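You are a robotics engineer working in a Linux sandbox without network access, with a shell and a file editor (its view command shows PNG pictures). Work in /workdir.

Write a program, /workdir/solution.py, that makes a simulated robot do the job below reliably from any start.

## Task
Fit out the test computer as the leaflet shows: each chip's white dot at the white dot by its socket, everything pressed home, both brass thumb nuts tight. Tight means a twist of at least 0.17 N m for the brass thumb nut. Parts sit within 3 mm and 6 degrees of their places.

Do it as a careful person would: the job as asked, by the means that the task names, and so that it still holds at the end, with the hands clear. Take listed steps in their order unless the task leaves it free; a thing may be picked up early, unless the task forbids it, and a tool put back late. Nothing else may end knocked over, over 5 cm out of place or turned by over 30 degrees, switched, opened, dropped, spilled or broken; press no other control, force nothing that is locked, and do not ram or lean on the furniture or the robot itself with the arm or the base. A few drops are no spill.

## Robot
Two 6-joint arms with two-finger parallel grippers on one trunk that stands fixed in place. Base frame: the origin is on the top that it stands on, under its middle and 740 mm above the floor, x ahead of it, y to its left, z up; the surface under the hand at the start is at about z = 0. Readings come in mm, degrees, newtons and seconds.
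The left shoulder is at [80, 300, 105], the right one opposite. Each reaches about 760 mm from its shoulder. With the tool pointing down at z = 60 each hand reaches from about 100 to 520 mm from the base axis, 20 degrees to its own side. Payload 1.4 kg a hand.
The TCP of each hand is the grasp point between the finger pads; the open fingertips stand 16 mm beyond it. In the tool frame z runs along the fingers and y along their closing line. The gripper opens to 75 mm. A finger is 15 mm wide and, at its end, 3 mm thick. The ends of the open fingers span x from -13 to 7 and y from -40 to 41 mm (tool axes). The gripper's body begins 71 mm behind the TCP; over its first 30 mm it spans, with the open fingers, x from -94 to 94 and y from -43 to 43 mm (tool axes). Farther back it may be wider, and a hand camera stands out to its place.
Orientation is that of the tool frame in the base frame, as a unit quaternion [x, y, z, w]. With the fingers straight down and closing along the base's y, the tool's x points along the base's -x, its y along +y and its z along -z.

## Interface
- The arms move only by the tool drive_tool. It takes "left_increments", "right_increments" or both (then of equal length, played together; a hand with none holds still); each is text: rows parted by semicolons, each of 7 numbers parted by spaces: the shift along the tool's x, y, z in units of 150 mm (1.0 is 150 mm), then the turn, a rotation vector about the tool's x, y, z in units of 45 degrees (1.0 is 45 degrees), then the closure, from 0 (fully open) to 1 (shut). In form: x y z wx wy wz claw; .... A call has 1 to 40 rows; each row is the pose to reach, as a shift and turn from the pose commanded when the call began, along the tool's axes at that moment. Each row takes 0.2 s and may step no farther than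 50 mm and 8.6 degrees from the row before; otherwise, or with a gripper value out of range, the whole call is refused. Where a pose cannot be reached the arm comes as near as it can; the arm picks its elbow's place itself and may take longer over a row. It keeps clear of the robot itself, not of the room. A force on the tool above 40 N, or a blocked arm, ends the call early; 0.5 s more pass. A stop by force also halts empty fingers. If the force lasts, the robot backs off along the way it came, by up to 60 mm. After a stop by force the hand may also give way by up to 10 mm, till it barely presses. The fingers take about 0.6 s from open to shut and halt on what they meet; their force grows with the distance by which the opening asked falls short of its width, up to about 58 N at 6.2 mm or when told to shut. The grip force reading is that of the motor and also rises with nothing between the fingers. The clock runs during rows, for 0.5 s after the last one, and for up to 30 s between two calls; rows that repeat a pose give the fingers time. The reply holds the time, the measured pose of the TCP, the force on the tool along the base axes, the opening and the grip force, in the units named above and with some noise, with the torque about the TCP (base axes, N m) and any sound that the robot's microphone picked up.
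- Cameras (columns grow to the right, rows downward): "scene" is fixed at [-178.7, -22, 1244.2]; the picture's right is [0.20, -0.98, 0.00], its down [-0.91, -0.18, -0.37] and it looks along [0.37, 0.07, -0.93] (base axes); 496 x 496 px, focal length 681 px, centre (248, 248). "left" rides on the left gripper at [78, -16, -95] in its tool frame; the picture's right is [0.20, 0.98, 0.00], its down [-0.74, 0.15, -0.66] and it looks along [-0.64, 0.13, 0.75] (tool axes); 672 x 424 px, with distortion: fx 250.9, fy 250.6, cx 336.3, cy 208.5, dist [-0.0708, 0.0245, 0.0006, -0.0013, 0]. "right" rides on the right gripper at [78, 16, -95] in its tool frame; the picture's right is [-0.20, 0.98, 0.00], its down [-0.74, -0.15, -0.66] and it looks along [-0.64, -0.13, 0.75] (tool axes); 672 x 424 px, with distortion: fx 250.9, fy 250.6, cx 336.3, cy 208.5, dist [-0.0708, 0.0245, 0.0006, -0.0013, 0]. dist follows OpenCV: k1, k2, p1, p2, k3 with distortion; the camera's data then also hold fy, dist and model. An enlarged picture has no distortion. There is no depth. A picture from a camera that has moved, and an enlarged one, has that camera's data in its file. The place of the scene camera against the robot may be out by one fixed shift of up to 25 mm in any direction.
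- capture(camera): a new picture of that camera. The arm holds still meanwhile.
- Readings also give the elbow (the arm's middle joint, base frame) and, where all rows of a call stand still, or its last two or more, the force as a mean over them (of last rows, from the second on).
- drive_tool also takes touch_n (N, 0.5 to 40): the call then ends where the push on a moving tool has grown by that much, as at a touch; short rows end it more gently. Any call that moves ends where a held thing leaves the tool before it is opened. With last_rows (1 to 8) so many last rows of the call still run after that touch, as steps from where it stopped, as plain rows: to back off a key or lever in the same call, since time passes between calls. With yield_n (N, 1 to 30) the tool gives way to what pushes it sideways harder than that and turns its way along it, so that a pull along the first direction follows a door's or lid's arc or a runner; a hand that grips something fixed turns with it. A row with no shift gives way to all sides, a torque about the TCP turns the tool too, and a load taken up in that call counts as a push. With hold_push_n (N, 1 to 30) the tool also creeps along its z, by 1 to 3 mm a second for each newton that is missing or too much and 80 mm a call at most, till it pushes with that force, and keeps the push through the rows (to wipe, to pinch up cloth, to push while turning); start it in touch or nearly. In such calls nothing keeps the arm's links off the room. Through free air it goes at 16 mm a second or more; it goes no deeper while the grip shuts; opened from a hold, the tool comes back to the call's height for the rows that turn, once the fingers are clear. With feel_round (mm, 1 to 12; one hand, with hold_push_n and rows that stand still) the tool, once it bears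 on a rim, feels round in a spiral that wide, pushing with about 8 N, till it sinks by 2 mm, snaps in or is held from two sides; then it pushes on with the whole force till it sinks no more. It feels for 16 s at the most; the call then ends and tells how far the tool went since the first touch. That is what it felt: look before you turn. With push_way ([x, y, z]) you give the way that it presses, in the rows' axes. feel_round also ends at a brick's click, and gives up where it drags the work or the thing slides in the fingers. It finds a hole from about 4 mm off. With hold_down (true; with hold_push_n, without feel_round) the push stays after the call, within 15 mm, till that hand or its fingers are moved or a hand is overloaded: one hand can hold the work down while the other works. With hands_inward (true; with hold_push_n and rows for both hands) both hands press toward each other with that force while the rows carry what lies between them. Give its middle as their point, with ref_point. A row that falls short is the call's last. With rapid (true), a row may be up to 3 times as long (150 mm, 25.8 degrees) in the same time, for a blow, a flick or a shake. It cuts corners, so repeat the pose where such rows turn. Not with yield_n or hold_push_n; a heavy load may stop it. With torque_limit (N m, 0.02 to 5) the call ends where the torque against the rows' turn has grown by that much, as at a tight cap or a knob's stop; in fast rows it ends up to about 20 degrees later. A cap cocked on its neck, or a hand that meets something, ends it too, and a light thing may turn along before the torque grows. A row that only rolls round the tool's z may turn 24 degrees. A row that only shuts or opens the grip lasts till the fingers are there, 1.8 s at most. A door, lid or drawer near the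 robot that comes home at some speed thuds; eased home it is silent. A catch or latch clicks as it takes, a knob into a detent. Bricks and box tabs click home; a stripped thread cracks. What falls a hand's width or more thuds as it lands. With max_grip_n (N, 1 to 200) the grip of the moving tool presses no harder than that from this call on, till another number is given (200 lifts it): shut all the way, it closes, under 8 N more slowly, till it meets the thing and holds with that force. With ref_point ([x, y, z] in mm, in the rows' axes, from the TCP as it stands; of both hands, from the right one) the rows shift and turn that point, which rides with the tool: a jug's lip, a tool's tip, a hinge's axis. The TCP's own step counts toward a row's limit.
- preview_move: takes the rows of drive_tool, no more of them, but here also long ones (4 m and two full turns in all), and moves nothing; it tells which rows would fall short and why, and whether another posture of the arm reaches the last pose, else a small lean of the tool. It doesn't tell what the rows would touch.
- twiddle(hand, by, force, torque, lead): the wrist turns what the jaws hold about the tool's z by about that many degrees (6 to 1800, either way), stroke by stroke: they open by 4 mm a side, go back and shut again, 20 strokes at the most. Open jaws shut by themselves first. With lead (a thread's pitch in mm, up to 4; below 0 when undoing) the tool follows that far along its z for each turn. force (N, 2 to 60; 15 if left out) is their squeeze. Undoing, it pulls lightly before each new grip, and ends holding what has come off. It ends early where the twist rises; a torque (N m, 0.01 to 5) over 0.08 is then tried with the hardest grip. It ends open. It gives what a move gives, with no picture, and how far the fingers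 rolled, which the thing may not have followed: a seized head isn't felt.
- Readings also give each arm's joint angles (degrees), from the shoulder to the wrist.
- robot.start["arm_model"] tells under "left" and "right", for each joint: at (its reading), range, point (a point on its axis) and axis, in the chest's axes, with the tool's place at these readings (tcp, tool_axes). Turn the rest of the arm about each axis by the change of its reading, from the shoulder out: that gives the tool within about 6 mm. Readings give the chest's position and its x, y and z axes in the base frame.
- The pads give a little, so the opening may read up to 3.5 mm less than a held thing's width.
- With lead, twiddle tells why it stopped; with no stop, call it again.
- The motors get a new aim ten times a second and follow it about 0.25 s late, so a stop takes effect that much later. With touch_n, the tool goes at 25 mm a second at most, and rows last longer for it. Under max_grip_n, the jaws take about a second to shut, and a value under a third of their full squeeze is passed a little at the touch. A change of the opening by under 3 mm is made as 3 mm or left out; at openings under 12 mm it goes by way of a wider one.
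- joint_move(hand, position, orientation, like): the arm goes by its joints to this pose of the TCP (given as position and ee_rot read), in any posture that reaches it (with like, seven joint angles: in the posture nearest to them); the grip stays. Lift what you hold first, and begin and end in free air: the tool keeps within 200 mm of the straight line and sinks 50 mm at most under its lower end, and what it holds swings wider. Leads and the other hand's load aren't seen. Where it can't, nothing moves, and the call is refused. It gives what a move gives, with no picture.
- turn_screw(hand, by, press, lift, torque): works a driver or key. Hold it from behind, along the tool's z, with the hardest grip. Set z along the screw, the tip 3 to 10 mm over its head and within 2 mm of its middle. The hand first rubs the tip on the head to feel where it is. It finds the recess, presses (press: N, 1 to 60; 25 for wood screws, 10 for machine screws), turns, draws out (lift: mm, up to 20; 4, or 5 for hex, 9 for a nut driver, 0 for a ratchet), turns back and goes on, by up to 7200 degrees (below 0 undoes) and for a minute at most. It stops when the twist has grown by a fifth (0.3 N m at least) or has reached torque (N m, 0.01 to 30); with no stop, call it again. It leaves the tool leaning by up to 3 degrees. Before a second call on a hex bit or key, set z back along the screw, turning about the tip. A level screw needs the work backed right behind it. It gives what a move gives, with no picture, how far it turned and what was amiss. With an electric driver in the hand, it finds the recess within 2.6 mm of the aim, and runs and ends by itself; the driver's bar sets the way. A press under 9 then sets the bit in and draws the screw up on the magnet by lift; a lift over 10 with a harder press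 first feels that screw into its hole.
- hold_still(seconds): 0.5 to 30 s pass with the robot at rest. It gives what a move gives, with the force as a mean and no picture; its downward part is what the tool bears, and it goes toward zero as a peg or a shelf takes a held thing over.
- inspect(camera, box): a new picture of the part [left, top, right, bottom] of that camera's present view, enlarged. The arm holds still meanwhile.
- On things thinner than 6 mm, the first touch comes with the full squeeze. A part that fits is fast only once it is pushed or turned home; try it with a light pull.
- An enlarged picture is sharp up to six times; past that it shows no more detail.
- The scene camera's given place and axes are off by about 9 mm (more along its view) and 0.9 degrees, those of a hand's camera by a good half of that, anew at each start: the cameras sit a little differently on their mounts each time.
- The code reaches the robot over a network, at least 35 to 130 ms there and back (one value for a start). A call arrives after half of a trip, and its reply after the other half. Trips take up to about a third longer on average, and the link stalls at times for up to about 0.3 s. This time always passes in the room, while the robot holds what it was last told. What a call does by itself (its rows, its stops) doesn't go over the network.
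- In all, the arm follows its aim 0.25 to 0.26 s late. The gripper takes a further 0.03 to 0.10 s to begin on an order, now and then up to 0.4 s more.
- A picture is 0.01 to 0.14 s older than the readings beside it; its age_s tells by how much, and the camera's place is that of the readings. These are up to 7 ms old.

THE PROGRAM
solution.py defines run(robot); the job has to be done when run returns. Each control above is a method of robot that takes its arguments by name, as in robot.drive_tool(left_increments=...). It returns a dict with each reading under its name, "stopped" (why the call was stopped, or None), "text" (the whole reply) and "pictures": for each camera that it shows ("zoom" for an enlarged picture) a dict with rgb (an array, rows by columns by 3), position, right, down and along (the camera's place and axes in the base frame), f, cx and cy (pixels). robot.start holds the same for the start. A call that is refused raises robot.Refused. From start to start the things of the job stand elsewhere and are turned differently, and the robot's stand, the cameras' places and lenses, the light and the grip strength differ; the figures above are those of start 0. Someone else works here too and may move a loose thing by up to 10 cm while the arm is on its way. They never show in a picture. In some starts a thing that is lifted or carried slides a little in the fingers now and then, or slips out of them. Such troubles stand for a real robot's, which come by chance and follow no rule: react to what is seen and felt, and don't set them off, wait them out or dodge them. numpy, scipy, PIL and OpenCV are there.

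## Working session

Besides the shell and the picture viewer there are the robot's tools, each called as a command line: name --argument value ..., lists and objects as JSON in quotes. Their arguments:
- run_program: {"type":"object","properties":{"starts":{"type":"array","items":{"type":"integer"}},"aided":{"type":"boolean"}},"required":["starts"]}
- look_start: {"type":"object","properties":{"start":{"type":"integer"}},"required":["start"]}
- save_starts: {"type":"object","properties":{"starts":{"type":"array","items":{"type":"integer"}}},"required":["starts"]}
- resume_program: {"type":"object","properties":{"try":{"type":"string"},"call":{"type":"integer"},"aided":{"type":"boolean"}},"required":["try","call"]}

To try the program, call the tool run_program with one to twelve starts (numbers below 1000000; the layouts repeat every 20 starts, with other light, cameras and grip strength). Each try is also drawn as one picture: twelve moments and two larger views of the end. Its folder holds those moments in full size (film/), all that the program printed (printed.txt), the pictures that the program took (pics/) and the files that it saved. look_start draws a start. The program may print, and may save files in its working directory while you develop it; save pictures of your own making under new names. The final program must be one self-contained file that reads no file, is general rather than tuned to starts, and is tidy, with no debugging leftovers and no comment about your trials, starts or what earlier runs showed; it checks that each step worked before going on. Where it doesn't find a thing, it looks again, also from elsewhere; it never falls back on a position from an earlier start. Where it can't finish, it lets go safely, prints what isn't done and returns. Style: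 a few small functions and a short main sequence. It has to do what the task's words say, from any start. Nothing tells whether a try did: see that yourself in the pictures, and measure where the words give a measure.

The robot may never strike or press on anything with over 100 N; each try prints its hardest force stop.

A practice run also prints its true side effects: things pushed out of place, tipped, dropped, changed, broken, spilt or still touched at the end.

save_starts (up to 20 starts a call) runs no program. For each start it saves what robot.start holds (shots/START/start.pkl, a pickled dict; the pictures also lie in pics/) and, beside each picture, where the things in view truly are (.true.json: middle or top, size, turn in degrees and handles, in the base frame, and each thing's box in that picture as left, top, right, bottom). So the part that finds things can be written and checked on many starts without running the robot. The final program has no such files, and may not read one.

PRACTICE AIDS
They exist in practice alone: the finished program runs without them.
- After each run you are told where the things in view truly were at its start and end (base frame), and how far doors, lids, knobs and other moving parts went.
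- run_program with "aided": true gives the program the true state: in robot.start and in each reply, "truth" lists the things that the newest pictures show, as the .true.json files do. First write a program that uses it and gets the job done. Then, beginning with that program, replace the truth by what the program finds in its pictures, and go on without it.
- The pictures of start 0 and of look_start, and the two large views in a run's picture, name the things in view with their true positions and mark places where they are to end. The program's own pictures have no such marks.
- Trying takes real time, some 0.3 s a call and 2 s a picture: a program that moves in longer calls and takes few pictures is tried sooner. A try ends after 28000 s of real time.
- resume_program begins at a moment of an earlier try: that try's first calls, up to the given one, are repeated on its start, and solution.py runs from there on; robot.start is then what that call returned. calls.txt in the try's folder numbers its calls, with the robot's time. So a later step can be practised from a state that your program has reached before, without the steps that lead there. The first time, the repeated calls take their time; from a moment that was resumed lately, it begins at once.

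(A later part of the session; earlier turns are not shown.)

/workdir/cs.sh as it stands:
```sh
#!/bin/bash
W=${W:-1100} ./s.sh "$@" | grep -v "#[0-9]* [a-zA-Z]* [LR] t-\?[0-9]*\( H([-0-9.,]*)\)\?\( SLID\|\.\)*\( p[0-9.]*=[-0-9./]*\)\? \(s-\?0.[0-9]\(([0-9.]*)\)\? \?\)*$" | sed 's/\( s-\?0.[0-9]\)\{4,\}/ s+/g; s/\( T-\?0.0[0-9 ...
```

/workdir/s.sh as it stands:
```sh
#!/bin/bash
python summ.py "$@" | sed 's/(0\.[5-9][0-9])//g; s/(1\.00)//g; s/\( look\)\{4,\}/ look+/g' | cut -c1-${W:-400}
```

run_program --starts '[116,117,118,119,120,121,122,123,132,134,135,130]' --aided true

```text
start 116: the program ran to its end; ended at 2340 s after 1272 calls; force stops 0; side effects: none; picture: runs/076_start116/film.png
truly, at the start (base frame, mm): card clamp bar middle [477.0, 44.0, 4.0], turned 1.0 degrees; processor chip middle [233.0, 204.0, 16.0], turned -86.0 degrees; video chip middle [320.0, 251.0, 16.0], turned 94.0 degrees; test rom chip middle [228.0, 278.0, 16.0], turned 94.0 degrees; test rom chip middle [273.0, 274.0, 16.0], turned -86.0 degrees; clock chip middle [278.0, 206.0, 18.0], turned -86.0 degrees; heat sink middle [384.0, 363.0, 6.0], turned -144.0 degrees; blade fuse middle [482.0, -5.0, 11.0], turned 159.0 degrees; blade fuse middle [447.0, 106.0, 3.0], turned 5.0 degrees; memory module middle [166.0, -205.0, 20.0], turned -85.0 degrees; memory module middle [194.0, -202.0, 20.0], turned -85.0 degrees; memory module middle [222.0, -200.0, 20.0], turned -85.0 degrees; memory module middle [250.0, -197.0, 20.0], turned -85.0 degrees; blue plug-in card middle [319.0, -191.0, 41.0], turned -85.0 degrees; yellow plug-in card middle [353.0, -187.0, 41.0], turned -85.0 degrees; red plug-in card middle [285.0, -194.0, 41.0], turned -85.0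 degrees
truly, at the end (base frame, mm): card clamp bar middle [392.0, 13.0, 18.0], turned 89.0 degrees; processor chip middle [276.0, 121.0, 20.0], turned -96.0 degrees; video chip middle [269.0, 49.0, 20.0], turned -96.0 degrees; test rom chip middle [258.0, -63.0, 20.0], turned -96.0 degrees; test rom chip middle [263.0, -12.0, 20.0], turned -96.0 degrees; clock chip middle [237.0, 129.0, 23.0], turned -95.0 degrees; heat sink middle [269.0, 49.0, 29.0], turned 84.0 degrees; blade fuse middle [228.0, 21.0, 26.0], turned -96.0 degrees; blade fuse middle [232.0, 63.0, 26.0], turned 84.0 degrees; memory module middle [311.0, -39.0, 29.0], turned -96.0 degrees; memory module middle [335.0, -42.0, 29.0], turned -96.0 degrees; memory module middle [359.0, -44.0, 29.0], turned -96.0 degrees; memory module middle [383.0, -46.0, 29.0], turned -96.0 degrees; blue plug-in card middle [330.0, 83.0, 52.0], turned -96.0 degrees; yellow plug-in card middle [355.0, 80.0, 52.0], turned -96.0 degrees; red plug-in card middle [381.0, 78.0, 52.0], turned -96.0 degrees
stopped the clamp bar can't be fitted (no clamp bar is in sight)
steps done 15
calls 1272 robot s 2340 real 1540 (in calls 1014) cpu 276

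start 117: the program ran to its end; ended at 2147 s after 1062 calls; force stops 0; side effects: none; picture: runs/076_start117/film.png
truly, at the start (base frame, mm): card clamp bar middle [451.0, 208.0, 4.0], turned 5.0 degrees; processor chip middle [197.0, 369.0, 16.0], turned -93.0 degrees; video chip middle [289.0, 404.0, 16.0], turned 87.0 degrees; test rom chip middle [201.0, 442.0, 16.0], turned 87.0 degrees; test rom chip middle [246.0, 433.0, 16.0], turned -93.0 degrees; clock chip middle [242.0, 365.0, 18.0], turned -93.0 degrees; heat sink middle [413.0, 514.0, 6.0], turned 10.0 degrees; blade fuse middle [418.0, 357.0, 3.0], turned -165.0 degrees; blade fuse middle [337.0, 498.0, 3.0], turned -59.0 degrees; memory module middle [165.0, -73.0, 20.0], turned -82.0 degrees; memory module middle [193.0, -69.0, 20.0], turned -82.0 degrees; memory module middle [221.0, -65.0, 20.0], turned -82.0 degrees; memory module middle [249.0, -61.0, 20.0], turned -82.0 degrees; blue plug-in card middle [318.0, -52.0, 41.0], turned -82.0 degrees; yellow plug-in card middle [351.0, -47.0, 41.0], turned -82.0 degrees; red plug-in card middle [284.0, -56.0, 41.0], turned -82.0 degrees
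truly, at the end (base frame, mm): card clamp bar middle [361.0, 235.0, 90.0], turned 90.0 degrees; processor chip middle [277.0, 268.0, 20.0], turned -90.0 degrees; video chip middle [277.0, 196.0, 20.0], turned -90.0 degrees; test rom chip middle [277.0, 134.0, 20.0], turned -90.0 degrees; test rom chip middle [277.0, 83.0, 20.0], turned -90.0 degrees; clock chip middle [237.0, 272.0, 23.0], turned -90.0 degrees; heat sink middle [277.0, 196.0, 29.0], turned -90.0 degrees; blade fuse middle [239.0, 206.0, 27.0], turned 90.0 degrees; blade fuse middle [239.0, 164.0, 27.0], turned -90.0 degrees; memory module middle [400.0, 112.0, 29.0], turned -90.0 degrees; memory module middle [376.0, 112.0, 29.0], turned -90.0 degrees; memory module middle [352.0, 112.0, 29.0], turned -90.0 degrees; memory module middle [328.0, 112.0, 29.0], turned -90.0 degrees; blue plug-in card middle [334.0, 235.0, 52.0], turned -90.0 degrees; yellow plug-in card middle [360.0, 235.0, 52.0], turned -90.0 degrees; red plug-in card middle [386.0, 235.0, 52.0], turned -90.0 degrees
steps done 18
calls 1062 robot s 2147 real 1394 (in calls 981) cpu 154

start 118: the program ran to its end; ended at 2203 s after 1090 calls; force stops 0; side effects: none; picture: runs/076_start118/film.png
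truly, at the start (base frame, mm): card clamp bar middle [469.0, 451.0, 4.0], turned -16.0 degrees; processor chip middle [240.0, 522.0, 16.0], turned -90.0 degrees; video chip middle [330.0, 563.0, 16.0], turned 90.0 degrees; test rom chip middle [240.0, 596.0, 16.0], turned 90.0 degrees; test rom chip middle [285.0, 589.0, 16.0], turned -90.0 degrees; clock chip middle [285.0, 521.0, 18.0], turned -90.0 degrees; heat sink middle [153.0, 441.0, 6.0], turned 42.0 degrees; blade fuse middle [461.0, 554.0, 3.0], turned -167.0 degrees; blade fuse middle [382.0, 699.0, 3.0], turned -23.0 degrees; memory module middle [198.0, 71.0, 20.0], turned -87.0 degrees; memory module middle [226.0, 73.0, 20.0], turned -87.0 degrees; memory module middle [254.0, 74.0, 20.0], turned -87.0 degrees; memory module middle [282.0, 76.0, 20.0], turned -87.0 degrees; blue plug-in card middle [351.0, 79.0, 41.0], turned -87.0 degrees; yellow plug-in card middle [385.0, 81.0, 41.0], turned -87.0 degrees; red plug-in card middle [317.0, 77.0, 41.0], turned -87.0 degrees
truly, at the end (base frame, mm): card clamp bar middle [362.0, 385.0, 90.0], turned -90.0 degrees; processor chip middle [277.0, 418.0, 20.0], turned -90.0 degrees; video chip middle [277.0, 346.0, 20.0], turned -90.0 degrees; test rom chip middle [277.0, 284.0, 20.0], turned -90.0 degrees; test rom chip middle [277.0, 233.0, 20.0], turned -90.0 degrees; clock chip middle [237.0, 422.0, 23.0], turned -90.0 degrees; heat sink middle [277.0, 346.0, 29.0], turned -90.0 degrees; blade fuse middle [239.0, 356.0, 27.0], turned -90.0 degrees; blade fuse middle [239.0, 314.0, 27.0], turned 90.0 degrees; memory module middle [400.0, 262.0, 29.0], turned -90.0 degrees; memory module middle [376.0, 262.0, 29.0], turned -90.0 degrees; memory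 module middle [352.0, 262.0, 29.0], turned -90.0 degrees; memory module middle [328.0, 262.0, 29.0], turned -90.0 degrees; blue plug-in card middle [334.0, 385.0, 52.0], turned -90.0 degrees; yellow plug-in card middle [360.0, 385.0, 52.0], turned -90.0 degrees; red plug-in card middle [386.0, 385.0, 52.0], turned -90.0 degrees
steps done 18
calls 1090 robot s 2202 real 1401 (in calls 989) cpu 157

start 119: the program ran to its end; ended at 2236 s after 1113 calls; force stops 0; side effects: none; picture: runs/076_start119/film.png
truly, at the start (base frame, mm): card clamp bar middle [427.0, 225.0, 4.0], turned -14.0 degrees; processor chip middle [73.0, 457.0, 16.0], turned -88.0 degrees; video chip middle [162.0, 500.0, 16.0], turned 92.0 degrees; test rom chip middle [71.0, 531.0, 16.0], turned 92.0 degrees; test rom chip middle [116.0, 525.0, 16.0], turned -88.0 degrees; clock chip middle [118.0, 457.0, 18.0], turned -88.0 degrees; heat sink middle [304.0, 540.0, 6.0], turned -97.0 degrees; blade fuse middle [372.0, 481.0, 3.0], turned -97.0 degrees; blade fuse middle [110.0, 624.0, 3.0], turned -1.0 degrees; memory module middle [124.0, 62.0, 20.0], turned -100.0 degrees; memory module middle [152.0, 57.0, 20.0], turned -100.0 degrees; memory module middle [179.0, 52.0, 20.0], turned -100.0 degrees; memory module middle [207.0, 47.0, 20.0], turned -100.0 degrees; blue plug-in card middle [276.0, 36.0, 41.0], turned -100.0 degrees; yellow plug-in card middle [309.0, 30.0, 41.0], turned -100.0 degrees; red plug-in card middle [242.0, 41.0, 41.0], turned -100.0 degrees
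truly, at the end (base frame, mm): card clamp bar middle [312.0, 336.0, 90.0], turned 90.0 degrees; processor chip middle [227.0, 368.0, 20.0], turned -90.0 degrees; test rom chip middle [227.0, 234.0, 20.0], turned -90.0 degrees; test rom chip middle [227.0, 183.0, 20.0], turned -90.0 degrees; clock chip middle [187.0, 372.0, 23.0], turned -90.0 degrees; heat sink middle [227.0, 296.0, 29.0], turned 90.0 degrees; blade fuse middle [189.0, 306.0, 27.0], turned 90.0 degrees; blade fuse middle [189.0, 264.0, 27.0], turned -90.0 degrees; memory module middle [350.0, 212.0, 29.0], turned -90.0 degrees; memory module middle [326.0, 212.0, 29.0], turned -90.0 degrees; memory module middle [302.0, 212.0, 29.0], turned -90.0 degrees; memory module middle [278.0, 212.0, 29.0], turned -90.0 degrees; blue plug-in card middle [284.0, 336.0, 52.0], turned -90.0 degrees; yellow plug-in card middle [310.0, 335.0, 52.0], turned -90.0 degrees; red plug-in card middle [336.0, 335.0, 52.0], turned -90.0 degrees; brass thumb nut middle [360.0, 335.0, 101.0], turned 96.0 degrees
steps done 18
calls 1113 robot s 2236 real 1451 (in calls 1019) cpu 173

start 120: the program ran to its end; ended at 2328 s after 1124 calls; force stops 0; side effects: none; picture: runs/076_start120/film.png
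truly, at the start (base frame, mm): card clamp bar middle [471.0, 128.0, 4.0], turned -160.0 degrees; processor chip middle [260.0, 240.0, 16.0], turned -68.0 degrees; video chip middle [328.0, 312.0, 16.0], turned 112.0 degrees; test rom chip middle [232.0, 308.0, 16.0], turned 112.0 degrees; test rom chip middle [276.0, 319.0, 16.0], turned -68.0 degrees; clock chip middle [338.0, 227.0, 9.0], turned 161.0 degrees; heat sink middle [466.0, 234.0, 6.0], turned -108.0 degrees; blade fuse middle [135.0, 266.0, 3.0], turned -176.0 degrees; blade fuse middle [367.0, 178.0, 3.0], turned -164.0 degrees; memory module middle [184.0, -258.0, 20.0], turned -79.0 degrees; memory module middle [211.0, -252.0, 20.0], turned -79.0 degrees; memory module middle [239.0, -247.0, 20.0], turned -79.0 degrees; memory module middle [266.0, -242.0, 20.0], turned -79.0 degrees; blue plug-in card middle [335.0, -229.0, 41.0], turned -79.0 degrees; yellow plug-in card middle [368.0, -222.0, 41.0], turned -79.0 degrees; red plug-in card middle [301.0, -235.0, 41.0], turned -79.0 degrees
truly, at the end (base frame, mm): card clamp bar middle [361.0, 85.0, 90.0], turned -90.0 degrees; processor chip middle [277.0, 118.0, 20.0], turned -90.0 degrees; video chip middle [277.0, 46.0, 20.0], turned -90.0 degrees; test rom chip middle [277.0, -67.0, 20.0], turned -89.0 degrees; test rom chip middle [277.0, -16.0, 20.0], turned -90.0 degrees; clock chip middle [237.0, 122.0, 23.0], turned -90.0 degrees; heat sink middle [277.0, 46.0, 29.0], turned -90.0 degrees; blade fuse middle [239.0, 14.0, 27.0], turned -90.0 degrees; blade fuse middle [239.0, 56.0, 27.0], turned -90.0 degrees; memory module middle [328.0, -38.0, 29.0], turned -90.0 degrees; memory module middle [352.0, -38.0, 29.0], turned -90.0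 degrees; memory module middle [376.0, -38.0, 29.0], turned -90.0 degrees; memory module middle [400.0, -38.0, 29.0], turned -90.0 degrees; blue plug-in card middle [334.0, 85.0, 52.0], turned -90.0 degrees; yellow plug-in card middle [360.0, 85.0, 52.0], turned -90.0 degrees; red plug-in card middle [386.0, 85.0, 52.0], turned -90.0 degrees
steps done 18
calls 1124 robot s 2328 real 1470 (in calls 1043) cpu 167

start 121: the program ran to its end; ended at 2188 s after 1128 calls; force stops 0; side effects: none; picture: runs/076_start121/film.png
truly, at the start (base frame, mm): card clamp bar middle [478.0, 422.0, 4.0], turned 16.0 degrees; processor chip middle [226.0, 520.0, 16.0], turned -89.0 degrees; video chip middle [315.0, 562.0, 16.0], turned 91.0 degrees; test rom chip middle [225.0, 594.0, 16.0], turned 91.0 degrees; test rom chip middle [270.0, 588.0, 16.0], turned -89.0 degrees; clock chip middle [271.0, 520.0, 18.0], turned -89.0 degrees; heat sink middle [453.0, 664.0, 6.0], turned -21.0 degrees; blade fuse middle [290.0, 693.0, 3.0], turned 10.0 degrees; blade fuse middle [359.0, 486.0, 6.0], turned 92.0 degrees; memory module middle [157.0, 103.0, 20.0], turned -97.0 degrees; memory module middle [185.0, 100.0, 20.0], turned -97.0 degrees; memory module middle [212.0, 97.0, 20.0], turned -97.0 degrees; memory module middle [240.0, 94.0, 20.0], turned -97.0 degrees; blue plug-in card middle [309.0, 86.0, 41.0], turned -97.0 degrees; yellow plug-in card middle [343.0, 82.0, 41.0], turned -97.0 degrees; red plug-in card middle [276.0, 90.0, 41.0], turned -97.0 degrees
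truly, at the end (base frame, mm): card clamp bar middle [362.0, 386.0, 90.0], turned -90.0 degrees; processor chip middle [277.0, 418.0, 20.0], turned -90.0 degrees; video chip middle [277.0, 346.0, 20.0], turned -90.0 degrees; test rom chip middle [277.0, 284.0, 20.0], turned -90.0 degrees; clock chip middle [237.0, 422.0, 23.0], turned -90.0 degrees; heat sink middle [277.0, 346.0, 29.0], turned -90.0 degrees; blade fuse middle [239.0, 314.0, 27.0], turned -90.0 degrees; blade fuse middle [239.0, 356.0, 27.0], turned 90.0 degrees; blue plug-in card middle [334.0, 385.0, 52.0], turned -90.0 degrees; yellow plug-in card middle [360.0, 385.0, 52.0], turned -90.0 degrees; red plug-in card middle [386.0, 385.0, 52.0], turned -90.0 degrees; brass thumb nut middle [312.0, 385.0, 101.0], turned -18.0 degrees; brass thumb nut middle [410.0, 385.0, 101.0], turned -16.0 degrees; test computer board middle [315.0, 330.0, 51.0], turned -90.0 degrees; arcade stick case middle [295.0, -400.0, 29.0], turned -90.0 degrees; lever unit middle [440.0, -295.0, 41.0], turned -82.0 degrees
steps done 18
calls 1128 robot s 2188 real 1408 (in calls 1021) cpu 150

start 122: the program ran to its end; ended at 1980 s after 1040 calls; force stops 0; side effects: none; picture: runs/076_start122/film.png
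truly, at the start (base frame, mm): card clamp bar middle [479.0, 227.0, 4.0], turned -16.0 degrees; processor chip middle [255.0, 386.0, 16.0], turned -83.0 degrees; video chip middle [340.0, 438.0, 16.0], turned 97.0 degrees; test rom chip middle [246.0, 459.0, 16.0], turned 97.0 degrees; test rom chip middle [292.0, 458.0, 16.0], turned -83.0 degrees; clock chip middle [300.0, 390.0, 18.0], turned -83.0 degrees; heat sink middle [81.0, 447.0, 6.0], turned 29.0 degrees; blade fuse middle [146.0, 128.0, 3.0], turned 146.0 degrees; blade fuse middle [358.0, 357.0, 3.0], turned 45.0 degrees; memory module middle [158.0, -41.0, 20.0], turned -96.0 degrees; memory module middle [186.0, -44.0, 20.0], turned -96.0 degrees; memory module middle [214.0, -47.0, 20.0], turned -96.0 degrees; memory module middle [242.0, -50.0, 20.0], turned -96.0 degrees; blue plug-in card middle [311.0, -57.0, 41.0], turned -96.0 degrees; yellow plug-in card middle [345.0, -61.0, 41.0], turned -96.0 degrees; red plug-in card middle [277.0, -54.0, 41.0], turned -96.0 degrees
truly, at the end (base frame, mm): card clamp bar middle [360.0, 235.0, 90.0], turned -90.0 degrees; processor chip middle [277.0, 268.0, 20.0], turned -90.0 degrees; video chip middle [277.0, 196.0, 20.0], turned -90.0 degrees; test rom chip middle [277.0, 134.0, 20.0], turned -90.0 degrees; test rom chip middle [277.0, 83.0, 20.0], turned -90.0 degrees; clock chip middle [237.0, 272.0, 23.0], turned -90.0 degrees; heat sink middle [277.0, 196.0, 29.0], turned -90.0 degrees; blade fuse middle [239.0, 164.0, 27.0], turned -90.0 degrees; blade fuse middle [239.0, 206.0, 27.0], turned 90.0 degrees; memory module middle [400.0, 112.0, 29.0], turned -90.0 degrees; memory module middle [376.0, 112.0, 29.0], turned -90.0 degrees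; memory module middle [352.0, 112.0, 29.0], turned -90.0 degrees; memory module middle [328.0, 112.0, 29.0], turned -90.0 degrees; blue plug-in card middle [334.0, 235.0, 52.0], turned -90.0 degrees; yellow plug-in card middle [360.0, 235.0, 52.0], turned -90.0 degrees; red plug-in card middle [386.0, 235.0, 52.0], turned -90.0 degrees
steps done 18
calls 1040 robot s 1980 real 1280 (in calls 920) cpu 139

start 123: the program ran to its end; ended at 2063 s after 1012 calls; force stops 0; side effects: none; picture: runs/076_start123/film.png
truly, at the start (base frame, mm): card clamp bar middle [488.0, 53.0, 4.0], turned 132.0 degrees; processor chip middle [203.0, 541.0, 16.0], turned -102.0 degrees; video chip middle [299.0, 563.0, 16.0], turned 78.0 degrees; test rom chip middle [217.0, 614.0, 16.0], turned 78.0 degrees; test rom chip middle [260.0, 598.0, 16.0], turned -102.0 degrees; clock chip middle [246.0, 531.0, 18.0], turned -102.0 degrees; heat sink middle [456.0, 429.0, 6.0], turned -64.0 degrees; blade fuse middle [165.0, 352.0, 3.0], turned -64.0 degrees; blade fuse middle [437.0, 571.0, 3.0], turned -161.0 degrees; memory module middle [164.0, 63.0, 20.0], turned -83.0 degrees; memory module middle [191.0, 67.0, 20.0], turned -83.0 degrees; memory module middle [219.0, 70.0, 20.0], turned -83.0 degrees; memory module middle [247.0, 74.0, 20.0], turned -83.0 degrees; blue plug-in card middle [316.0, 83.0, 41.0], turned -83.0 degrees; yellow plug-in card middle [350.0, 87.0, 41.0], turned -83.0 degrees; red plug-in card middle [282.0, 79.0, 41.0], turned -83.0 degrees
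truly, at the end (base frame, mm): card clamp bar middle [362.0, 385.0, 90.0], turned 90.0 degrees; processor chip middle [277.0, 418.0, 20.0], turned -90.0 degrees; video chip middle [277.0, 346.0, 20.0], turned -90.0 degrees; test rom chip middle [277.0, 233.0, 20.0], turned -89.0 degrees; test rom chip middle [277.0, 284.0, 20.0], turned -90.0 degrees; clock chip middle [237.0, 422.0, 23.0], turned -90.0 degrees; heat sink middle [277.0, 346.0, 29.0], turned 90.0 degrees; blade fuse middle [239.0, 314.0, 27.0], turned -90.0 degrees; blade fuse middle [239.0, 356.0, 27.0], turned -90.0 degrees; memory module middle [400.0, 262.0, 29.0], turned -90.0 degrees; memory module middle [376.0, 262.0, 29.0], turned -90.0 degrees; memory module middle [352.0, 262.0, 29.0], turned -90.0 degrees; memory module middle [328.0, 262.0, 29.0], turned -90.0 degrees; blue plug-in card middle [334.0, 385.0, 52.0], turned -90.0 degrees; yellow plug-in card middle [360.0, 385.0, 52.0], turned -90.0 degrees; red plug-in card middle [386.0, 385.0, 52.0], turned -90.0 degrees
steps done 18
calls 1012 robot s 2063 real 1324 (in calls 967) cpu 134

start 132: the program ran to its end; ended at 2161 s after 1059 calls; force stops 0; side effects: none; picture: runs/076_start132/film.png
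truly, at the start (base frame, mm): card clamp bar middle [469.0, 103.0, 4.0], turned 22.0 degrees; processor chip middle [257.0, 223.0, 16.0], turned -89.0 degrees; video chip middle [346.0, 266.0, 16.0], turned 91.0 degrees; test rom chip middle [255.0, 297.0, 16.0], turned 91.0 degrees; test rom chip middle [300.0, 291.0, 16.0], turned -89.0 degrees; clock chip middle [302.0, 223.0, 18.0], turned -89.0 degrees; heat sink middle [365.0, 380.0, 6.0], turned -166.0 degrees; blade fuse middle [395.0, 259.0, 9.0], turned 137.0 degrees; blade fuse middle [296.0, 362.0, 3.0], turned 15.0 degrees; memory module middle [228.0, -255.0, 20.0], turned -83.0 degrees; memory module middle [256.0, -251.0, 20.0], turned -83.0 degrees; memory module middle [284.0, -248.0, 20.0], turned -83.0 degrees; memory module middle [311.0, -245.0, 20.0], turned -83.0 degrees; blue plug-in card middle [381.0, -236.0, 41.0], turned -83.0 degrees; yellow plug-in card middle [414.0, -232.0, 41.0], turned -83.0 degrees; red plug-in card middle [347.0, -240.0, 41.0], turned -83.0 degrees
truly, at the end (base frame, mm): card clamp bar middle [361.0, 85.0, 90.0], turned 90.0 degrees; processor chip middle [277.0, 118.0, 20.0], turned -90.0 degrees; video chip middle [277.0, 46.0, 20.0], turned -90.0 degrees; test rom chip middle [277.0, -67.0, 20.0], turned -90.0 degrees; test rom chip middle [277.0, -16.0, 20.0], turned -90.0 degrees; clock chip middle [237.0, 122.0, 23.0], turned -89.0 degrees; heat sink middle [277.0, 46.0, 29.0], turned 90.0 degrees; blade fuse middle [239.0, 14.0, 27.0], turned 90.0 degrees; blade fuse middle [239.0, 56.0, 27.0], turned 90.0 degrees; memory module middle [328.0, -37.0, 29.0], turned -90.0 degrees; memory module middle [352.0, -37.0, 29.0], turned -90.0 degrees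; memory module middle [376.0, -37.0, 29.0], turned -90.0 degrees; memory module middle [400.0, -37.0, 29.0], turned -90.0 degrees; blue plug-in card middle [334.0, 85.0, 52.0], turned -90.0 degrees; yellow plug-in card middle [360.0, 85.0, 52.0], turned -90.0 degrees; red plug-in card middle [386.0, 85.0, 52.0], turned -90.0 degrees
steps done 18
calls 1059 robot s 2161 real 1382 (in calls 999) cpu 147

start 134: the program ran to its end; ended at 2040 s after 1034 calls; force stops 0; side effects: none; picture: runs/076_start134/film.png
truly, at the start (base frame, mm): card clamp bar middle [453.0, 345.0, 4.0], turned 1.0 degrees; processor chip middle [180.0, 481.0, 16.0], turned -83.0 degrees; video chip middle [264.0, 532.0, 16.0], turned 97.0 degrees; test rom chip middle [171.0, 554.0, 16.0], turned 97.0 degrees; test rom chip middle [217.0, 553.0, 16.0], turned -83.0 degrees; clock chip middle [246.0, 465.0, 12.0], turned 102.0 degrees; heat sink middle [471.0, 219.0, 6.0], turned -169.0 degrees; blade fuse middle [479.0, 481.0, 3.0], turned 45.0 degrees; blade fuse middle [352.0, 514.0, 9.0], turned -11.0 degrees; memory module middle [121.0, 72.0, 20.0], turned -111.0 degrees; memory module middle [147.0, 62.0, 20.0], turned -111.0 degrees; memory module middle [173.0, 52.0, 20.0], turned -111.0 degrees; memory module middle [199.0, 42.0, 20.0], turned -111.0 degrees; blue plug-in card middle [264.0, 18.0, 41.0], turned -111.0 degrees; yellow plug-in card middle [296.0, 6.0, 41.0], turned -111.0 degrees; red plug-in card middle [232.0, 30.0, 41.0], turned -111.0 degrees
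truly, at the end (base frame, mm): card clamp bar middle [361.0, 335.0, 90.0], turned -90.0 degrees; processor chip middle [277.0, 368.0, 20.0], turned -90.0 degrees; video chip middle [277.0, 296.0, 20.0], turned -90.0 degrees; test rom chip middle [277.0, 234.0, 20.0], turned -90.0 degrees; test rom chip middle [277.0, 183.0, 20.0], turned -90.0 degrees; clock chip middle [237.0, 372.0, 23.0], turned -90.0 degrees; heat sink middle [277.0, 296.0, 29.0], turned 90.0 degrees; blade fuse middle [239.0, 264.0, 27.0], turned -90.0 degrees; blade fuse middle [239.0, 306.0, 27.0], turned 90.0 degrees; memory module middle [328.0, 212.0, 29.0], turned -90.0 degrees; memory module middle [400.0, 212.0, 29.0], turned -90.0 degrees; memory module middle [376.0, 212.0, 29.0], turned -90.0 degrees; memory module middle [352.0, 212.0, 29.0], turned -90.0 degrees; blue plug-in card middle [334.0, 335.0, 52.0], turned -90.0 degrees; yellow plug-in card middle [360.0, 335.0, 52.0], turned -90.0 degrees; red plug-in card middle [386.0, 335.0, 52.0], turned -90.0 degrees
steps done 18
calls 1034 robot s 2040 real 1355 (in calls 959) cpu 149

start 135: the program ran to its end; ended at 2732 s after 1396 calls; force stops 0; side effects: none; picture: runs/076_start135/film.png
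truly, at the start (base frame, mm): card clamp bar middle [151.0, 489.0, 4.0], turned -139.0 degrees; processor chip middle [245.0, 593.0, 16.0], turned -106.0 degrees; video chip middle [343.0, 607.0, 16.0], turned 74.0 degrees; test rom chip middle [265.0, 664.0, 16.0], turned 74.0 degrees; test rom chip middle [307.0, 645.0, 16.0], turned -106.0 degrees; clock chip middle [288.0, 580.0, 18.0], turned -106.0 degrees; heat sink middle [137.0, 336.0, 6.0], turned 92.0 degrees; blade fuse middle [474.0, 453.0, 3.0], turned 146.0 degrees; blade fuse middle [415.0, 595.0, 9.0], turned 28.0 degrees; memory module middle [108.0, 87.0, 20.0], turned -95.0 degrees; memory module middle [136.0, 85.0, 20.0], turned -95.0 degrees; memory module middle [163.0, 82.0, 20.0], turned -95.0 degrees; memory module middle [191.0, 80.0, 20.0], turned -95.0 degrees; blue plug-in card middle [261.0, 74.0, 41.0], turned -95.0 degrees; yellow plug-in card middle [295.0, 71.0, 41.0], turned -95.0 degrees; red plug-in card middle [227.0, 77.0, 41.0], turned -95.0 degrees
truly, at the end (base frame, mm): card clamp bar middle [361.0, 385.0, 90.0], turned -90.0 degrees; processor chip middle [277.0, 418.0, 20.0], turned -90.0 degrees; video chip middle [277.0, 346.0, 20.0], turned -90.0 degrees; test rom chip middle [277.0, 233.0, 20.0], turned -90.0 degrees; test rom chip middle [277.0, 284.0, 20.0], turned -90.0 degrees; clock chip middle [237.0, 422.0, 23.0], turned -90.0 degrees; heat sink middle [277.0, 346.0, 29.0], turned 90.0 degrees; blade fuse middle [239.0, 314.0, 27.0], turned -90.0 degrees; blade fuse middle [239.0, 356.0, 27.0], turned 90.0 degrees; blue plug-in card middle [334.0, 385.0, 52.0], turned -90.0 degrees; yellow plug-in card middle [360.0, 385.0, 52.0], turned -90.0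 degrees; red plug-in card middle [386.0, 385.0, 52.0], turned -90.0 degrees; brass thumb nut middle [312.0, 385.0, 101.0], turned 136.0 degrees; brass thumb nut middle [410.0, 385.0, 101.0], turned -4.0 degrees; test computer board middle [315.0, 330.0, 51.0], turned -90.0 degrees; arcade stick case middle [295.0, -400.0, 29.0], turned -90.0 degrees
steps done 18
calls 1396 robot s 2732 real 1651 (in calls 1148) cpu 227

start 130: the program ran to its end; ended at 2200 s after 1130 calls; force stops 0; side effects: none; picture: runs/076_start130/film.png
truly, at the start (base frame, mm): card clamp bar middle [467.0, 375.0, 4.0], turned 6.0 degrees; processor chip middle [123.0, 545.0, 16.0], turned -96.0 degrees; video chip middle [217.0, 575.0, 16.0], turned 84.0 degrees; test rom chip middle [131.0, 618.0, 16.0], turned 84.0 degrees; test rom chip middle [175.0, 606.0, 16.0], turned -96.0 degrees; clock chip middle [168.0, 539.0, 18.0], turned -96.0 degrees; heat sink middle [132.0, 379.0, 6.0], turned 172.0 degrees; blade fuse middle [134.0, 691.0, 3.0], turned -45.0 degrees; blade fuse middle [227.0, 492.0, 4.0], turned -166.0 degrees; memory module middle [181.0, 64.0, 20.0], turned -86.0 degrees; memory module middle [209.0, 66.0, 20.0], turned -86.0 degrees; memory module middle [237.0, 68.0, 20.0], turned -86.0 degrees; memory module middle [265.0, 71.0, 20.0], turned -86.0 degrees; blue plug-in card middle [334.0, 76.0, 41.0], turned -86.0 degrees; yellow plug-in card middle [368.0, 78.0, 41.0], turned -86.0 degrees; red plug-in card middle [301.0, 73.0, 41.0], turned -86.0 degrees
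truly, at the end (base frame, mm): card clamp bar middle [361.0, 385.0, 90.0], turned -90.0 degrees; processor chip middle [277.0, 418.0, 20.0], turned -90.0 degrees; video chip middle [277.0, 346.0, 20.0], turned -90.0 degrees; test rom chip middle [277.0, 233.0, 20.0], turned -90.0 degrees; test rom chip middle [277.0, 284.0, 20.0], turned -90.0 degrees; clock chip middle [237.0, 422.0, 23.0], turned -89.0 degrees; heat sink middle [277.0, 346.0, 29.0], turned 90.0 degrees; blade fuse middle [239.0, 315.0, 27.0], turned 90.0 degrees; blade fuse middle [239.0, 356.0, 27.0], turned 90.0 degrees; memory module middle [400.0, 262.0, 29.0], turned -90.0 degrees; memory module middle [376.0, 262.0, 29.0], turned -90.0 degrees; memory module middle [352.0, 262.0, 29.0], turned -90.0 degrees; memory module middle [328.0, 262.0, 29.0], turned -90.0 degrees; blue plug-in card middle [334.0, 385.0, 52.0], turned -90.0 degrees; yellow plug-in card middle [360.0, 385.0, 52.0], turned -90.0 degrees; red plug-in card middle [386.0, 385.0, 52.0], turned -90.0 degrees
steps done 18
calls 1130 robot s 2200 real 1409 (in calls 993) cpu 164
```

```bash
cd /workdir; W=520 ./cs.sh '076_*' | cut -c1-520; grep -nE "MOVE clamp|FOUND clamp|TROUBLE|STEP 15|DROPPED|CONFIRMED clamp" runs/076_start116/log.txt | cut -c1-170 | head -30
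```

```text
== 076_start116
298 #5 fuse L(relay) t27 D(-3.8,0.0) L t-0 D(2.5,1.0) H(-0.2,-0.3,3.0) stood-70 H(0.8,-1.2,5.6) stood-16 H(1.4,-0.8,4.8) stood-5 H(-0.0,0.0,-0.0).. p20=0.3/5.5 s-0.1
387 #6 fuse R(relay) t-30 L t-0 D(1.4,0.8) H(2.3,-3.2,0.0)? stood-87 H(-2.4,1.8,-2.9) stood-30 H(-1.1,0.1,-4.5) stood-5 H(0.1,0.3,2.1).. p20=-0.3/5.2 s-0.1
479 #7 heat L(relay) t-30 D(-0.4,-0.1) L t-0 D(-1.1,0.2)... s-0.4
614 #10 memor R t-0 H(-1.3,1.0,-0.8)....... SLID p22=6.9/6.6 p22=5.7/7.6 H(-1.2,-2.3,-3.4) !!@680 Lost('the board, tray or rack is not where it was') H(0.5,0.1,0.6).... p22=6.8/2.3 p22=6.7/2.1 H(-0.2,0.3,-0.2)... p26=0.9/4.5 s0.0
888 #15 clamp L t-30 !!@894 Lost('the clamp bar is not where it was') look+ !!@960 Trouble('no clamp bar is in sight') look+ NOROUTE@1003 NOSIGHT+ look+ NOROUTE@1123 look+ !!@1153 Trouble('no clamp bar is in sight') look+ NOROUTE@1187 look+ !!@1213 Trouble('no clamp bar is in sight') look look look NOROUTE@1224 NOROUTE@1224 look+ !!@1270 Trouble('no clamp bar is in sight')
== 076_start117
205 #3 ROM L(relay) t-0 L t-0.. s-0.1
282 #5 fuse L t-0 D(0.7,0.3) H(-0.4,-0.3,5.1) stood-72 H(1.1,-2.0,6.5) stood-19 H(0.9,-0.3,3.3) stood-3 H(-0.0,-0.0,-0.5).. p20=0.3/5.0 s0.2
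355 #6 fuse L t-10 D(0.4,1.2) H(-0.3,-0.2,-0.9) stood-78 H(-3.2,-2.4,-15.1) stood-33 H(0.0,-0.1,-0.0)..... p20=0.6/5.8 s-0.0
421 #7 heat L t-0 D(-2.6,0.3). SLID.. s1.3 s1.4 !!@457 Trouble('the heat sink is not home') L t-10.... s-0.5
809 #16 thumb L t-10 D(-0.1,0.0) H(-0.7,0.8,-0.0)... p-4=5.3 strokeleft..29 s6.2 s5.7 s5.0 s4.5 s4.0 s3.3 s2.7 s2.1 s1.6 s0.9 T0+ T0.18 s0.5 T0.34 s0.3 T0.34
935 #17 thumb L t-30 D(-0.4,-0.1) H(-2.8,3.0,-2.1).... p-4=5.7 strokeleft..29 s6.1 s5.4 s4.8 s4.3 s3.6 s3.0 s2.8 s1.8 s1.4 s0.6 T0+ T0.15 T0.31 s0.1 T0.39
== 076_start118
261 #5 fuse L t-0 D(2.3,1.1) H(0.7,-0.6,-2.9) stood-81 H(-0.5,-0.3,-2.9) stood-24 H(-0.7,0.0,-3.5) stood-4 H(-0.2,-0.1,-0.7).. p20=0.7/5.1 s0.3 L t-0 H(0.6,-0.7,-0.3). SLID... p20=0.8/5.3 s0.3
372 #6 fuse L(relay) t-38 !!@375 Lost('the fuse is not where it was') look look look L(DRAG) t0 look+ L(relay) t-30 D(2.7,4.0) D(0.2,0.8) L t-0 D(3.5,1.1) H(1.1,0.0,3.8) stood-100 H(0.8,-1.6,5.0) stood-45 H(3.8,0.0,9.8) stood-10 H(0.1,-0.2,-0.1).. SLID.. p20=0.2/5.1 s0.2
516 #7 heat L t10 D(0.9,0.5).. s-0.6
845 #16 thumb L t-0 D(0.6,0.9) H(0.5,0.8,2.4).... p-4=6.8 strokeleft..29 s6.7 s5.3 s4.9 s4.7 s4.4 s3.3 s2.9 s2.2 s1.7 s1.1 s0.5 T0.20 T0.34 s0.0 T0.15 T0.30
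961 #17 thumb L t-0 D(0.3,-0.4) H(0.5,0.5,2.6)... p-4=5.9 strokeleft..29 s6.3 s5.1 s4.6 s4.2 s3.7 s3.2 s2.5 s1.9 s1.4 s0.6 T0+ T0.24 s0.1 T0.29 s-0.0 T0.27
== 076_start119
119 #0 proce L t10.. s-1.0
281 #5 fuse L t-0 D(1.3,2.0) D(0.1,-0.0) H(0.1,-0.2,-0.3) stood-68 H(-1.1,-0.9,-3.8) stood-11 H(0.4,-0.1,0.6)... p20=0.9/5.7 s0.0 L t-0 H(-0.5,-0.5,1.2) SLID.. p20=0.1/5.2 s0.7
379 #6 fuse L(relay) t-30 !!@384 Lost('the fuse is not where it was') look+ L(relay) t-38 !!@417 Trouble('the fingers do not get round the fuse') L(DRAG) t-0 look+ L t-15 D(3.7,4.6) D(0.3,0.1) H(-2.6,2.0,-2.6) stood-54 H(0.8,-1.8,-3.9) stood-4 H(-0.8,-0.7,-3.4) SLID... p20=0.0/5.2 s-0.0
511 #7 heat L t-0 D(-0.6,0.5).. s-0.5
803 #15 clamp L t-0 H(0.4,-0.0,-0.2).... p3.0=1.1/0.6 s2.3
841 #16 thumb L t-0 D(0.3,1.2) H(-0.7,0.8,0.6).... p-4=6.5 strokeleft..29 s6.1 s5.1 s4.7 s4.1 s3.5 s3.2 s2.4 s1.9 s1.5 s0.6 T0+ T0.10 T0.23 s0.4 T0.32 s0.2 T0.34
977 #17 thumb L t-0 D(0.5,0.1) H(-0.5,1.2,0.7)... p-4=5.6 strokeleft..29 s5.4 s4.9 s4.3 s3.7 s3.2 s2.5 s2.0 s1.4 s0.7 T0+ s0.1 T0+ T0.11 T0.31 s-0.2 T0.29
== 076_start120
299 #5 fuse L t-0 D(-1.2,-0.8) H(0.4,-0.9,-1.5)? stood-109 H(-0.2,-0.5,-2.2) stood-51 H(-1.2,0.2,-1.4) stood-1 H(-0.1,0.1,-0.7)... SLID p20=-0.0/5.7 s0.5
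378 #6 fuse L(DRAG) t0 look look L t-0 D(1.1,1.9) D(-0.2,0.6) H(-1.5,0.3,-2.4) stood-89 H(0.3,-1.4,-1.1) stood-31 H(-0.5,-0.3,-1.0) stood-1 H(-0.3,-0.2,-4.1).. p20=0.5/5.7 s-0.0
471 #7 heat L t-0 D(-0.9,-0.3)... s-0.5
829 #16 thumb L t-30 D(-0.7,0.5) H(-1.7,2.3,-2.6)... p-4=5.8 strokeleft..21 s5.8 s5.4 s4.9 s4.6 s4.2 s3.8 s3.3 s2.9 s2.6 s2.2 s1.7 s1.3 s0.9 T0+ s0.5 T0+ T0.22 s0.1 T0.36 s0.1 T0.34
992 #17 thumb R t-30 D(0.1,1.2) H(-1.2,1.4,0.3).... p-4=6.1 strokeleft..29 s6.2 s5.6 s5.1 s4.6 s3.9 s3.3 s2.8 s2.1 s1.7 s1.1 s0.4 T0.34 s0.4 T0.32
== 076_start121
277 #5 fuse L(relay) t-20 L t-0 D(2.9,1.7) D(0.8,0.2) H(0.1,-0.0,5.4) stood-103 H(0.6,-1.4,4.3) stood-47 H(0.3,0.3,0.7) stood-1 H(-0.5,0.7,0.0)... p20=-1.2/5.4 s-0.0 L t-0 H(-0.1,-0.1,1.6) SLID... p20=-0.1/5.5 s0.1
409 #6 fuse L(relay) t-38 !!@414 Lost('the fuse is not where it was') look+ L t-15 D(1.1,0.5) H(0.3,-0.3,0.9) stood-61 H(-0.6,0.1,-3.7) stood-5 H(0.1,-0.5,-0.6)... p20=-0.1/5.2 s0.3
498 #7 heat L(relay) t-30 D(0.1,1.2) L t-0 D(-1.0,0.5)... s-0.6
769 #14 blue L t-0 H(0.0,0.1,0.2)... p26=3.7/5.6 p26=3.5/5.2 H(-1.7,1.5,-1.7)... p30=1.9/5.4 s0.1
863 #16 thumb L t-0 D(0.1,0.5) H(-0.1,0.6,0.0)... p-4=6.2 strokeleft..29 s5.8 s5.0 s4.6 s3.9 s3.4 s2.8 s2.3 s1.7 s1.2 s0.5 T0+ T0.20 T0.42 s-0.1 T0.18 T0.27
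987 #17 thumb L t-0 D(-0.9,-1.0) H(-0.1,0.6,0.1).. p-4=5.7 strokeleft..29 s5.7 s4.9 s4.3 s3.8 s3.2 s2.5 s1.9 s1.4 s0.9 T0+ s0.2 T0+ T0.19 s-0.4 T0.30 s-0.4 T0.25
== 076_start122
272 #5 fuse L t-0 D(0.0,-0.7) H(-1.0,-0.3,2.9) stood-70 H(0.9,-0.8,5.2) stood-15 H(3.9,-2.0,14.3) stood-14 H(3.6,-1.8,12.9) stood-13 H(-0.0,0.0,0.1).. p20=0.5/5.2 s-0.1
359 #6 fuse L t-0 D(1.2,1.6) D(0.2,0.4) H(-0.1,-0.3,-1.9) stood-89 H(-1.5,0.5,-8.0) stood-37 H(0.1,-0.0,-1.6) stood-2 H(0.1,-0.1,0.5)... p20=0.2/5.6 s0.2
441 #7 heat L t10 D(-1.5,-0.4)... s-0.5
779 #16 thumb L t-15 D(0.1,0.9) H(-0.4,0.8,-0.6)... p-4=5.9 strokeleft..29 s5.8 s5.1 s4.7 s4.1 s3.5 s2.6 s2.1 s1.5 s1.1 s0.2 T0+ T0.18 T0.33 s-0.1 T0.17 T0.29
902 #17 thumb L t-15 !!@905 Lost('the thumb nut is not where it was') look look L t-30 D(-0.3,1.0) H(-1.2,1.7,-1.6)... p-4=6.1 strokeleft..29 s5.8 s5.2 s4.6 s3.9 s3.4 s3.0 s2.3 s1.7 s1.1 s0.5 T0+ T0.17 T0.33 s-0.1 T0.25
== 076_start123
254 #5 fuse L t-0 D(2.0,1.1) H(-0.1,0.5,1.9) stood-76 H(0.2,-0.3,-1.8) stood-18 H(-0.2,-0.3,-0.9).... p20=0.5/5.1 s0.1 L t-0 H(-0.3,-0.6,0.4) SLID... p20=0.6/4.6 s-0.1
355 #6 fuse L(relay) t24 D(1.8,0.9) L t-15 D(3.5,3.9) D(0.2,-0.3) H(-1.1,0.3,-1.1) stood-63 H(0.1,-0.0,-4.3) stood-8 H(-0.0,0.4,0.8).. p20=0.5/5.1 s0.1
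428 #7 heat L t-0 D(0.5,0.2).. s-0.6
753 #16 thumb L t-10 D(0.1,1.2) H(-1.6,1.2,-0.4)... p-4=5.8 strokeleft..29 s5.9 s4.7 s4.7 s4.2 s3.5 s2.7 s2.2 s1.7 s1.1 s0.6 T0+ T0.14 s0.2 T0.21 T0.37 s0.0 T0.16 T0.55
885 #17 thumb L t-0 D(-0.2,0.6) H(-0.1,0.6,0.4)... p-4=6.8 strokeleft..29 s5.8 s4.9 s4.7 s4.0 s3.3 s2.8 s2.2 s1.6 s1.1 s0.3 T0+ T0.15 s-0.1 T0.27 s-0.2 T0.30
== 076_start130
254 #5 fuse L(DRAG) t13 look look L(relay) t-10 D(1.6,1.2) L t-0 D(1.9,2.2) D(0.2,0.3) H(-1.0,0.1,4.4) stood-92 H(-1.8,0.0,-2.6) stood-29 H(0.4,-0.2,-0.9) stood1 H(0.0,-0.2,-0.3). SLID.. p20=-0.3/5.5 s-0.0 L t-0 H(-0.1,-0.2,0.5) SLID... p20=0.3/5.6 s0.2
407 #6 fuse L(relay) t-38 !!@410 Lost('the fuse is not where it was') look look L(DRAG) t-0 look+ L(relay) t-30 D(2.7,4.8) D(0.2,0.1) L t-0 D(2.0,0.9) H(-0.5,-0.2,4.7) stood-102 H(-0.2,-0.4,4.3) stood-46 H(0.8,-0.7,0.1) stood-0 H(-0.1,0.2,0.1).. p20=-0.8/5.5 s0.1
846 #15 clamp L t-10 H(-0.5,0.0,-0.3)... p3.0=0.6/-0.1 s1.2
881 #16 thumb L t-10 D(-0.6,-0.1) H(-0.7,0.8,-0.8).. p-4=5.3 strokeleft..29 s6.4 s6.0 s5.4 s4.7 s3.9 s3.4 s2.8 s2.1 s1.7 s1.0 T0+ T0.37 s0.4 T0.34
998 #17 thumb L t-0 D(-0.0,1.5) H(-0.7,0.3,0.4)... p-4=6.3 strokeleft..29 s5.8 s5.3 s4.6 s4.0 s3.4 s2.9 s2.4 s1.6 s1.2 s0.5 T0+ T0.11 s-0.0 T0.30 s0.1 T0.23 T0.35
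== 076_start132
265 #5 fuse L t15 D(0.9,-0.0) H(-0.3,1.5,-6.4) stood-45 H(0.9,0.6,8.4) stood-8 H(0.1,-0.1,0.5).. p20=0.6/5.7 s0.0
320 #6 fuse L(relay) t-38 L t10 D(1.4,0.5) H(0.3,-0.4,3.6) stood-81 H(0.3,-0.8,4.8) stood-26 H(0.1,-0.2,-0.1).. p20=0.5/5.9 s-0.1
397 #7 heat L(relay) t-30 D(-0.9,0.4) L t-0 D(-1.3,0.1)... s-0.7
750 #16 thumb R t-38 D(-0.5,1.2) H(-1.9,2.6,-1.7).. p-4=6.1 strokeleft..21 <None@789> !!@790 Trouble('the arm was stopped on its way') strokeleft..21 s5.8 s5.4 s5.0 s4.5 s4.1 s3.7 s3.3 s3.0 s2.5 s2.0 s1.5 s1.2 s0.7 T0+ s0.3 T0+ T0.21 s0.0 T0.34 s-0.1 T0.37
928 #17 thumb R t-38 D(-0.1,0.9) H(-1.9,2.4,-0.6)... SLID p-4=5.7 strokeleft..29 s6.0 s5.4 s4.9 s4.4 s4.0 s3.2 s2.7 s2.0 s1.3 s0.8 T0+ T0.11 T0.29 s0.0 T0.41
== 076_start134
258 #5 fuse L(relay) t10 L t-0 D(1.0,-0.0) H(-0.0,-0.4,-0.9) stood-88 H(0.1,-1.3,-1.8) stood-30 H(-0.2,0.2,-0.3).. SLID p20=1.0/5.9 s-0.1 L t-0 H(-0.2,-0.5,1.3) SLID.. p20=0.6/4.9 s-0.1
360 #6 fuse L(relay) t10 D(1.9,1.1) L t-0 D(1.1,1.1) H(-0.2,-0.1,-0.9) stood-88 H(0.0,-1.1,-2.9) stood-31 H(-0.1,-0.1,-0.4).. p20=0.9/5.9 s0.3
431 #7 heat L t-15 D(-0.7,1.0)... s-0.4
755 #16 thumb L t-10 D(-0.1,0.4) H(-0.4,0.5,-0.0)..... p-4=5.5 strokeleft..29 s5.8 s4.8 s4.2 s3.7 s3.2 s2.4 s2.1 s1.6 s0.9 T0+ s0.5 T0+ T0.16 s-0.1 T0.31 s-0.2 T0.30
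901 #17 thumb L t-0 D(-0.3,-0.2) H(-0.6,0.7,0.2)... p-4=5.8 strokeleft..29 s5.7 s5.1 s4.5 s4.0 s3.3 s2.8 s2.2 s1.6 s1.0 T0+ s0.4 T0+ T0.21 T0.35 s0.0 T0.31
== 076_start135
140 #1 video L t-0.. s2.8 s3.2 s3.2 !!@184 Trouble('the video chip is not home') L t10.... s-0.1
336 #5 fuse L t10 H(-1.0,-1.9,1.2)? stood-87 H(-6.0,2.2,-15.1)? stood-27 <stopped in row 4 (left hand): @389> !!@390 Lost('the fuse is not where it was') look+ L(relay) t-0 L t10 D(2.2,1.6) D(-0.3,-0.1) H(-0.1,1.7,0.1) stood-87 H(0.7,-1.1,1.6) stood-28 H(-0.2,-0.1,-0.1) stood0 H(0.4,-0.6,-0.0)... p20=0.1/5.3 s0.2 L t-0 H(-0.8,-0.0,0.3) SLID.. p20=0.2/4.8 s0.2
552 #6 fuse L(relay) t-30 D(1.5,3.0) D(-0.4,-0.1) L t-0 D(1.6,2.3) D(-0.0,-1.0) H(-1.9,1.8,-1.9) stood-79 H(1.9,-3.1,0.1) stood-19 H(0.1,0.2,0.6)... p20=-0.4/5.4 s0.2
641 #7 heat L(DRAG) t15 look look L(relay) t30 !!@666 Trouble('the fingers do not get round the heat sink') L(DRAG) t-1 look look L(DRAG) t-1 look look L(DRAG) t-0 look look L(DRAG) t-1 look look L t10 <None@744> !!@745 Trouble('the hand met something') L(DRAG) t-0 look look L t-0 <None@771> D(2.4,3.5) <None@776> D(-1.0,-1.8) <None@781> !!@782 Trouble('the arm was stopped on its way') L t10 D(0.0,1.4)... s-0.6
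935 #11 memor L t-0 H(-0.0,-0.1,-0.0)?... p22=0.1/4.6 s0.3
1088 #15 clamp L t-0 !!@1091 Lost('the clamp bar is not where it was') look look look L t-0 H(-0.3,0.7,-0.4)..... p3.0=0.3/0.2 s0.6
1148 #16 thumb L t-10 D(-0.4,1.8) H(-0.8,0.2,-0.8)... p-4=5.6 strokeleft..29 s6.4 s5.8 s5.2 s4.8 s3.9 s3.1 s2.9 s2.2 s1.6 s1.0 T0+ T0.31 s0.5 T0.23 T0.24
1271 #17 thumb L t-0 D(-0.8,-1.3) H(1.1,-0.9,2.7)... p-4=6.1 strokeleft..29 s5.9 s5.4 s4.7 s4.1 s3.5 s3.0 s2.4 s1.7 s1.1 s0.6 T0+ T0.15 T0.22 T0.37 s-0.1 T0.32
62:  66    131 FOUND clamp bar loose [484.73  37.88   0.13   0.3    0.05 -90.37]
94:  78    147 CONFIRMED clamp bar False [485.1   38.56   0.54  -0.19   0.25 -90.32]
883: 680   1261 TROUBLE Lost('the board, tray or rack is not where it was')
1164: 888   1652 STEP 15 clamp bar
1165: 888   1652 MOVE clamp bar left True grip 3.790138228949104 [485.7   40.37   0.54  -0.19   0.25 -91.62] [-120.67   34.71] tilt -29.999999999999996 [-3.24  0.   18.86
1167: 894   1665 TROUBLE Lost('the clamp bar is not where it was')
1194: 920   1712 FOUND clamp bar loose [396.12   7.54  19.58  -0.13   2.08  -1.8 ]
1200: 923   1716 DROPPED clamp bar
1244: 960   1774 TROUBLE Trouble('no clamp bar is in sight')
1306:1021   1888 TROUBLE Trouble('no clamp bar is in sight')
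1380:1088   2009 TROUBLE Trouble('no clamp bar is in sight')
1458:1153   2125 TROUBLE Trouble('no clamp bar is in sight')
1525:1213   2238 TROUBLE Trouble('no clamp bar is in sight')
1587:1270   2333 TROUBLE Trouble('no clamp bar is in sight')
```

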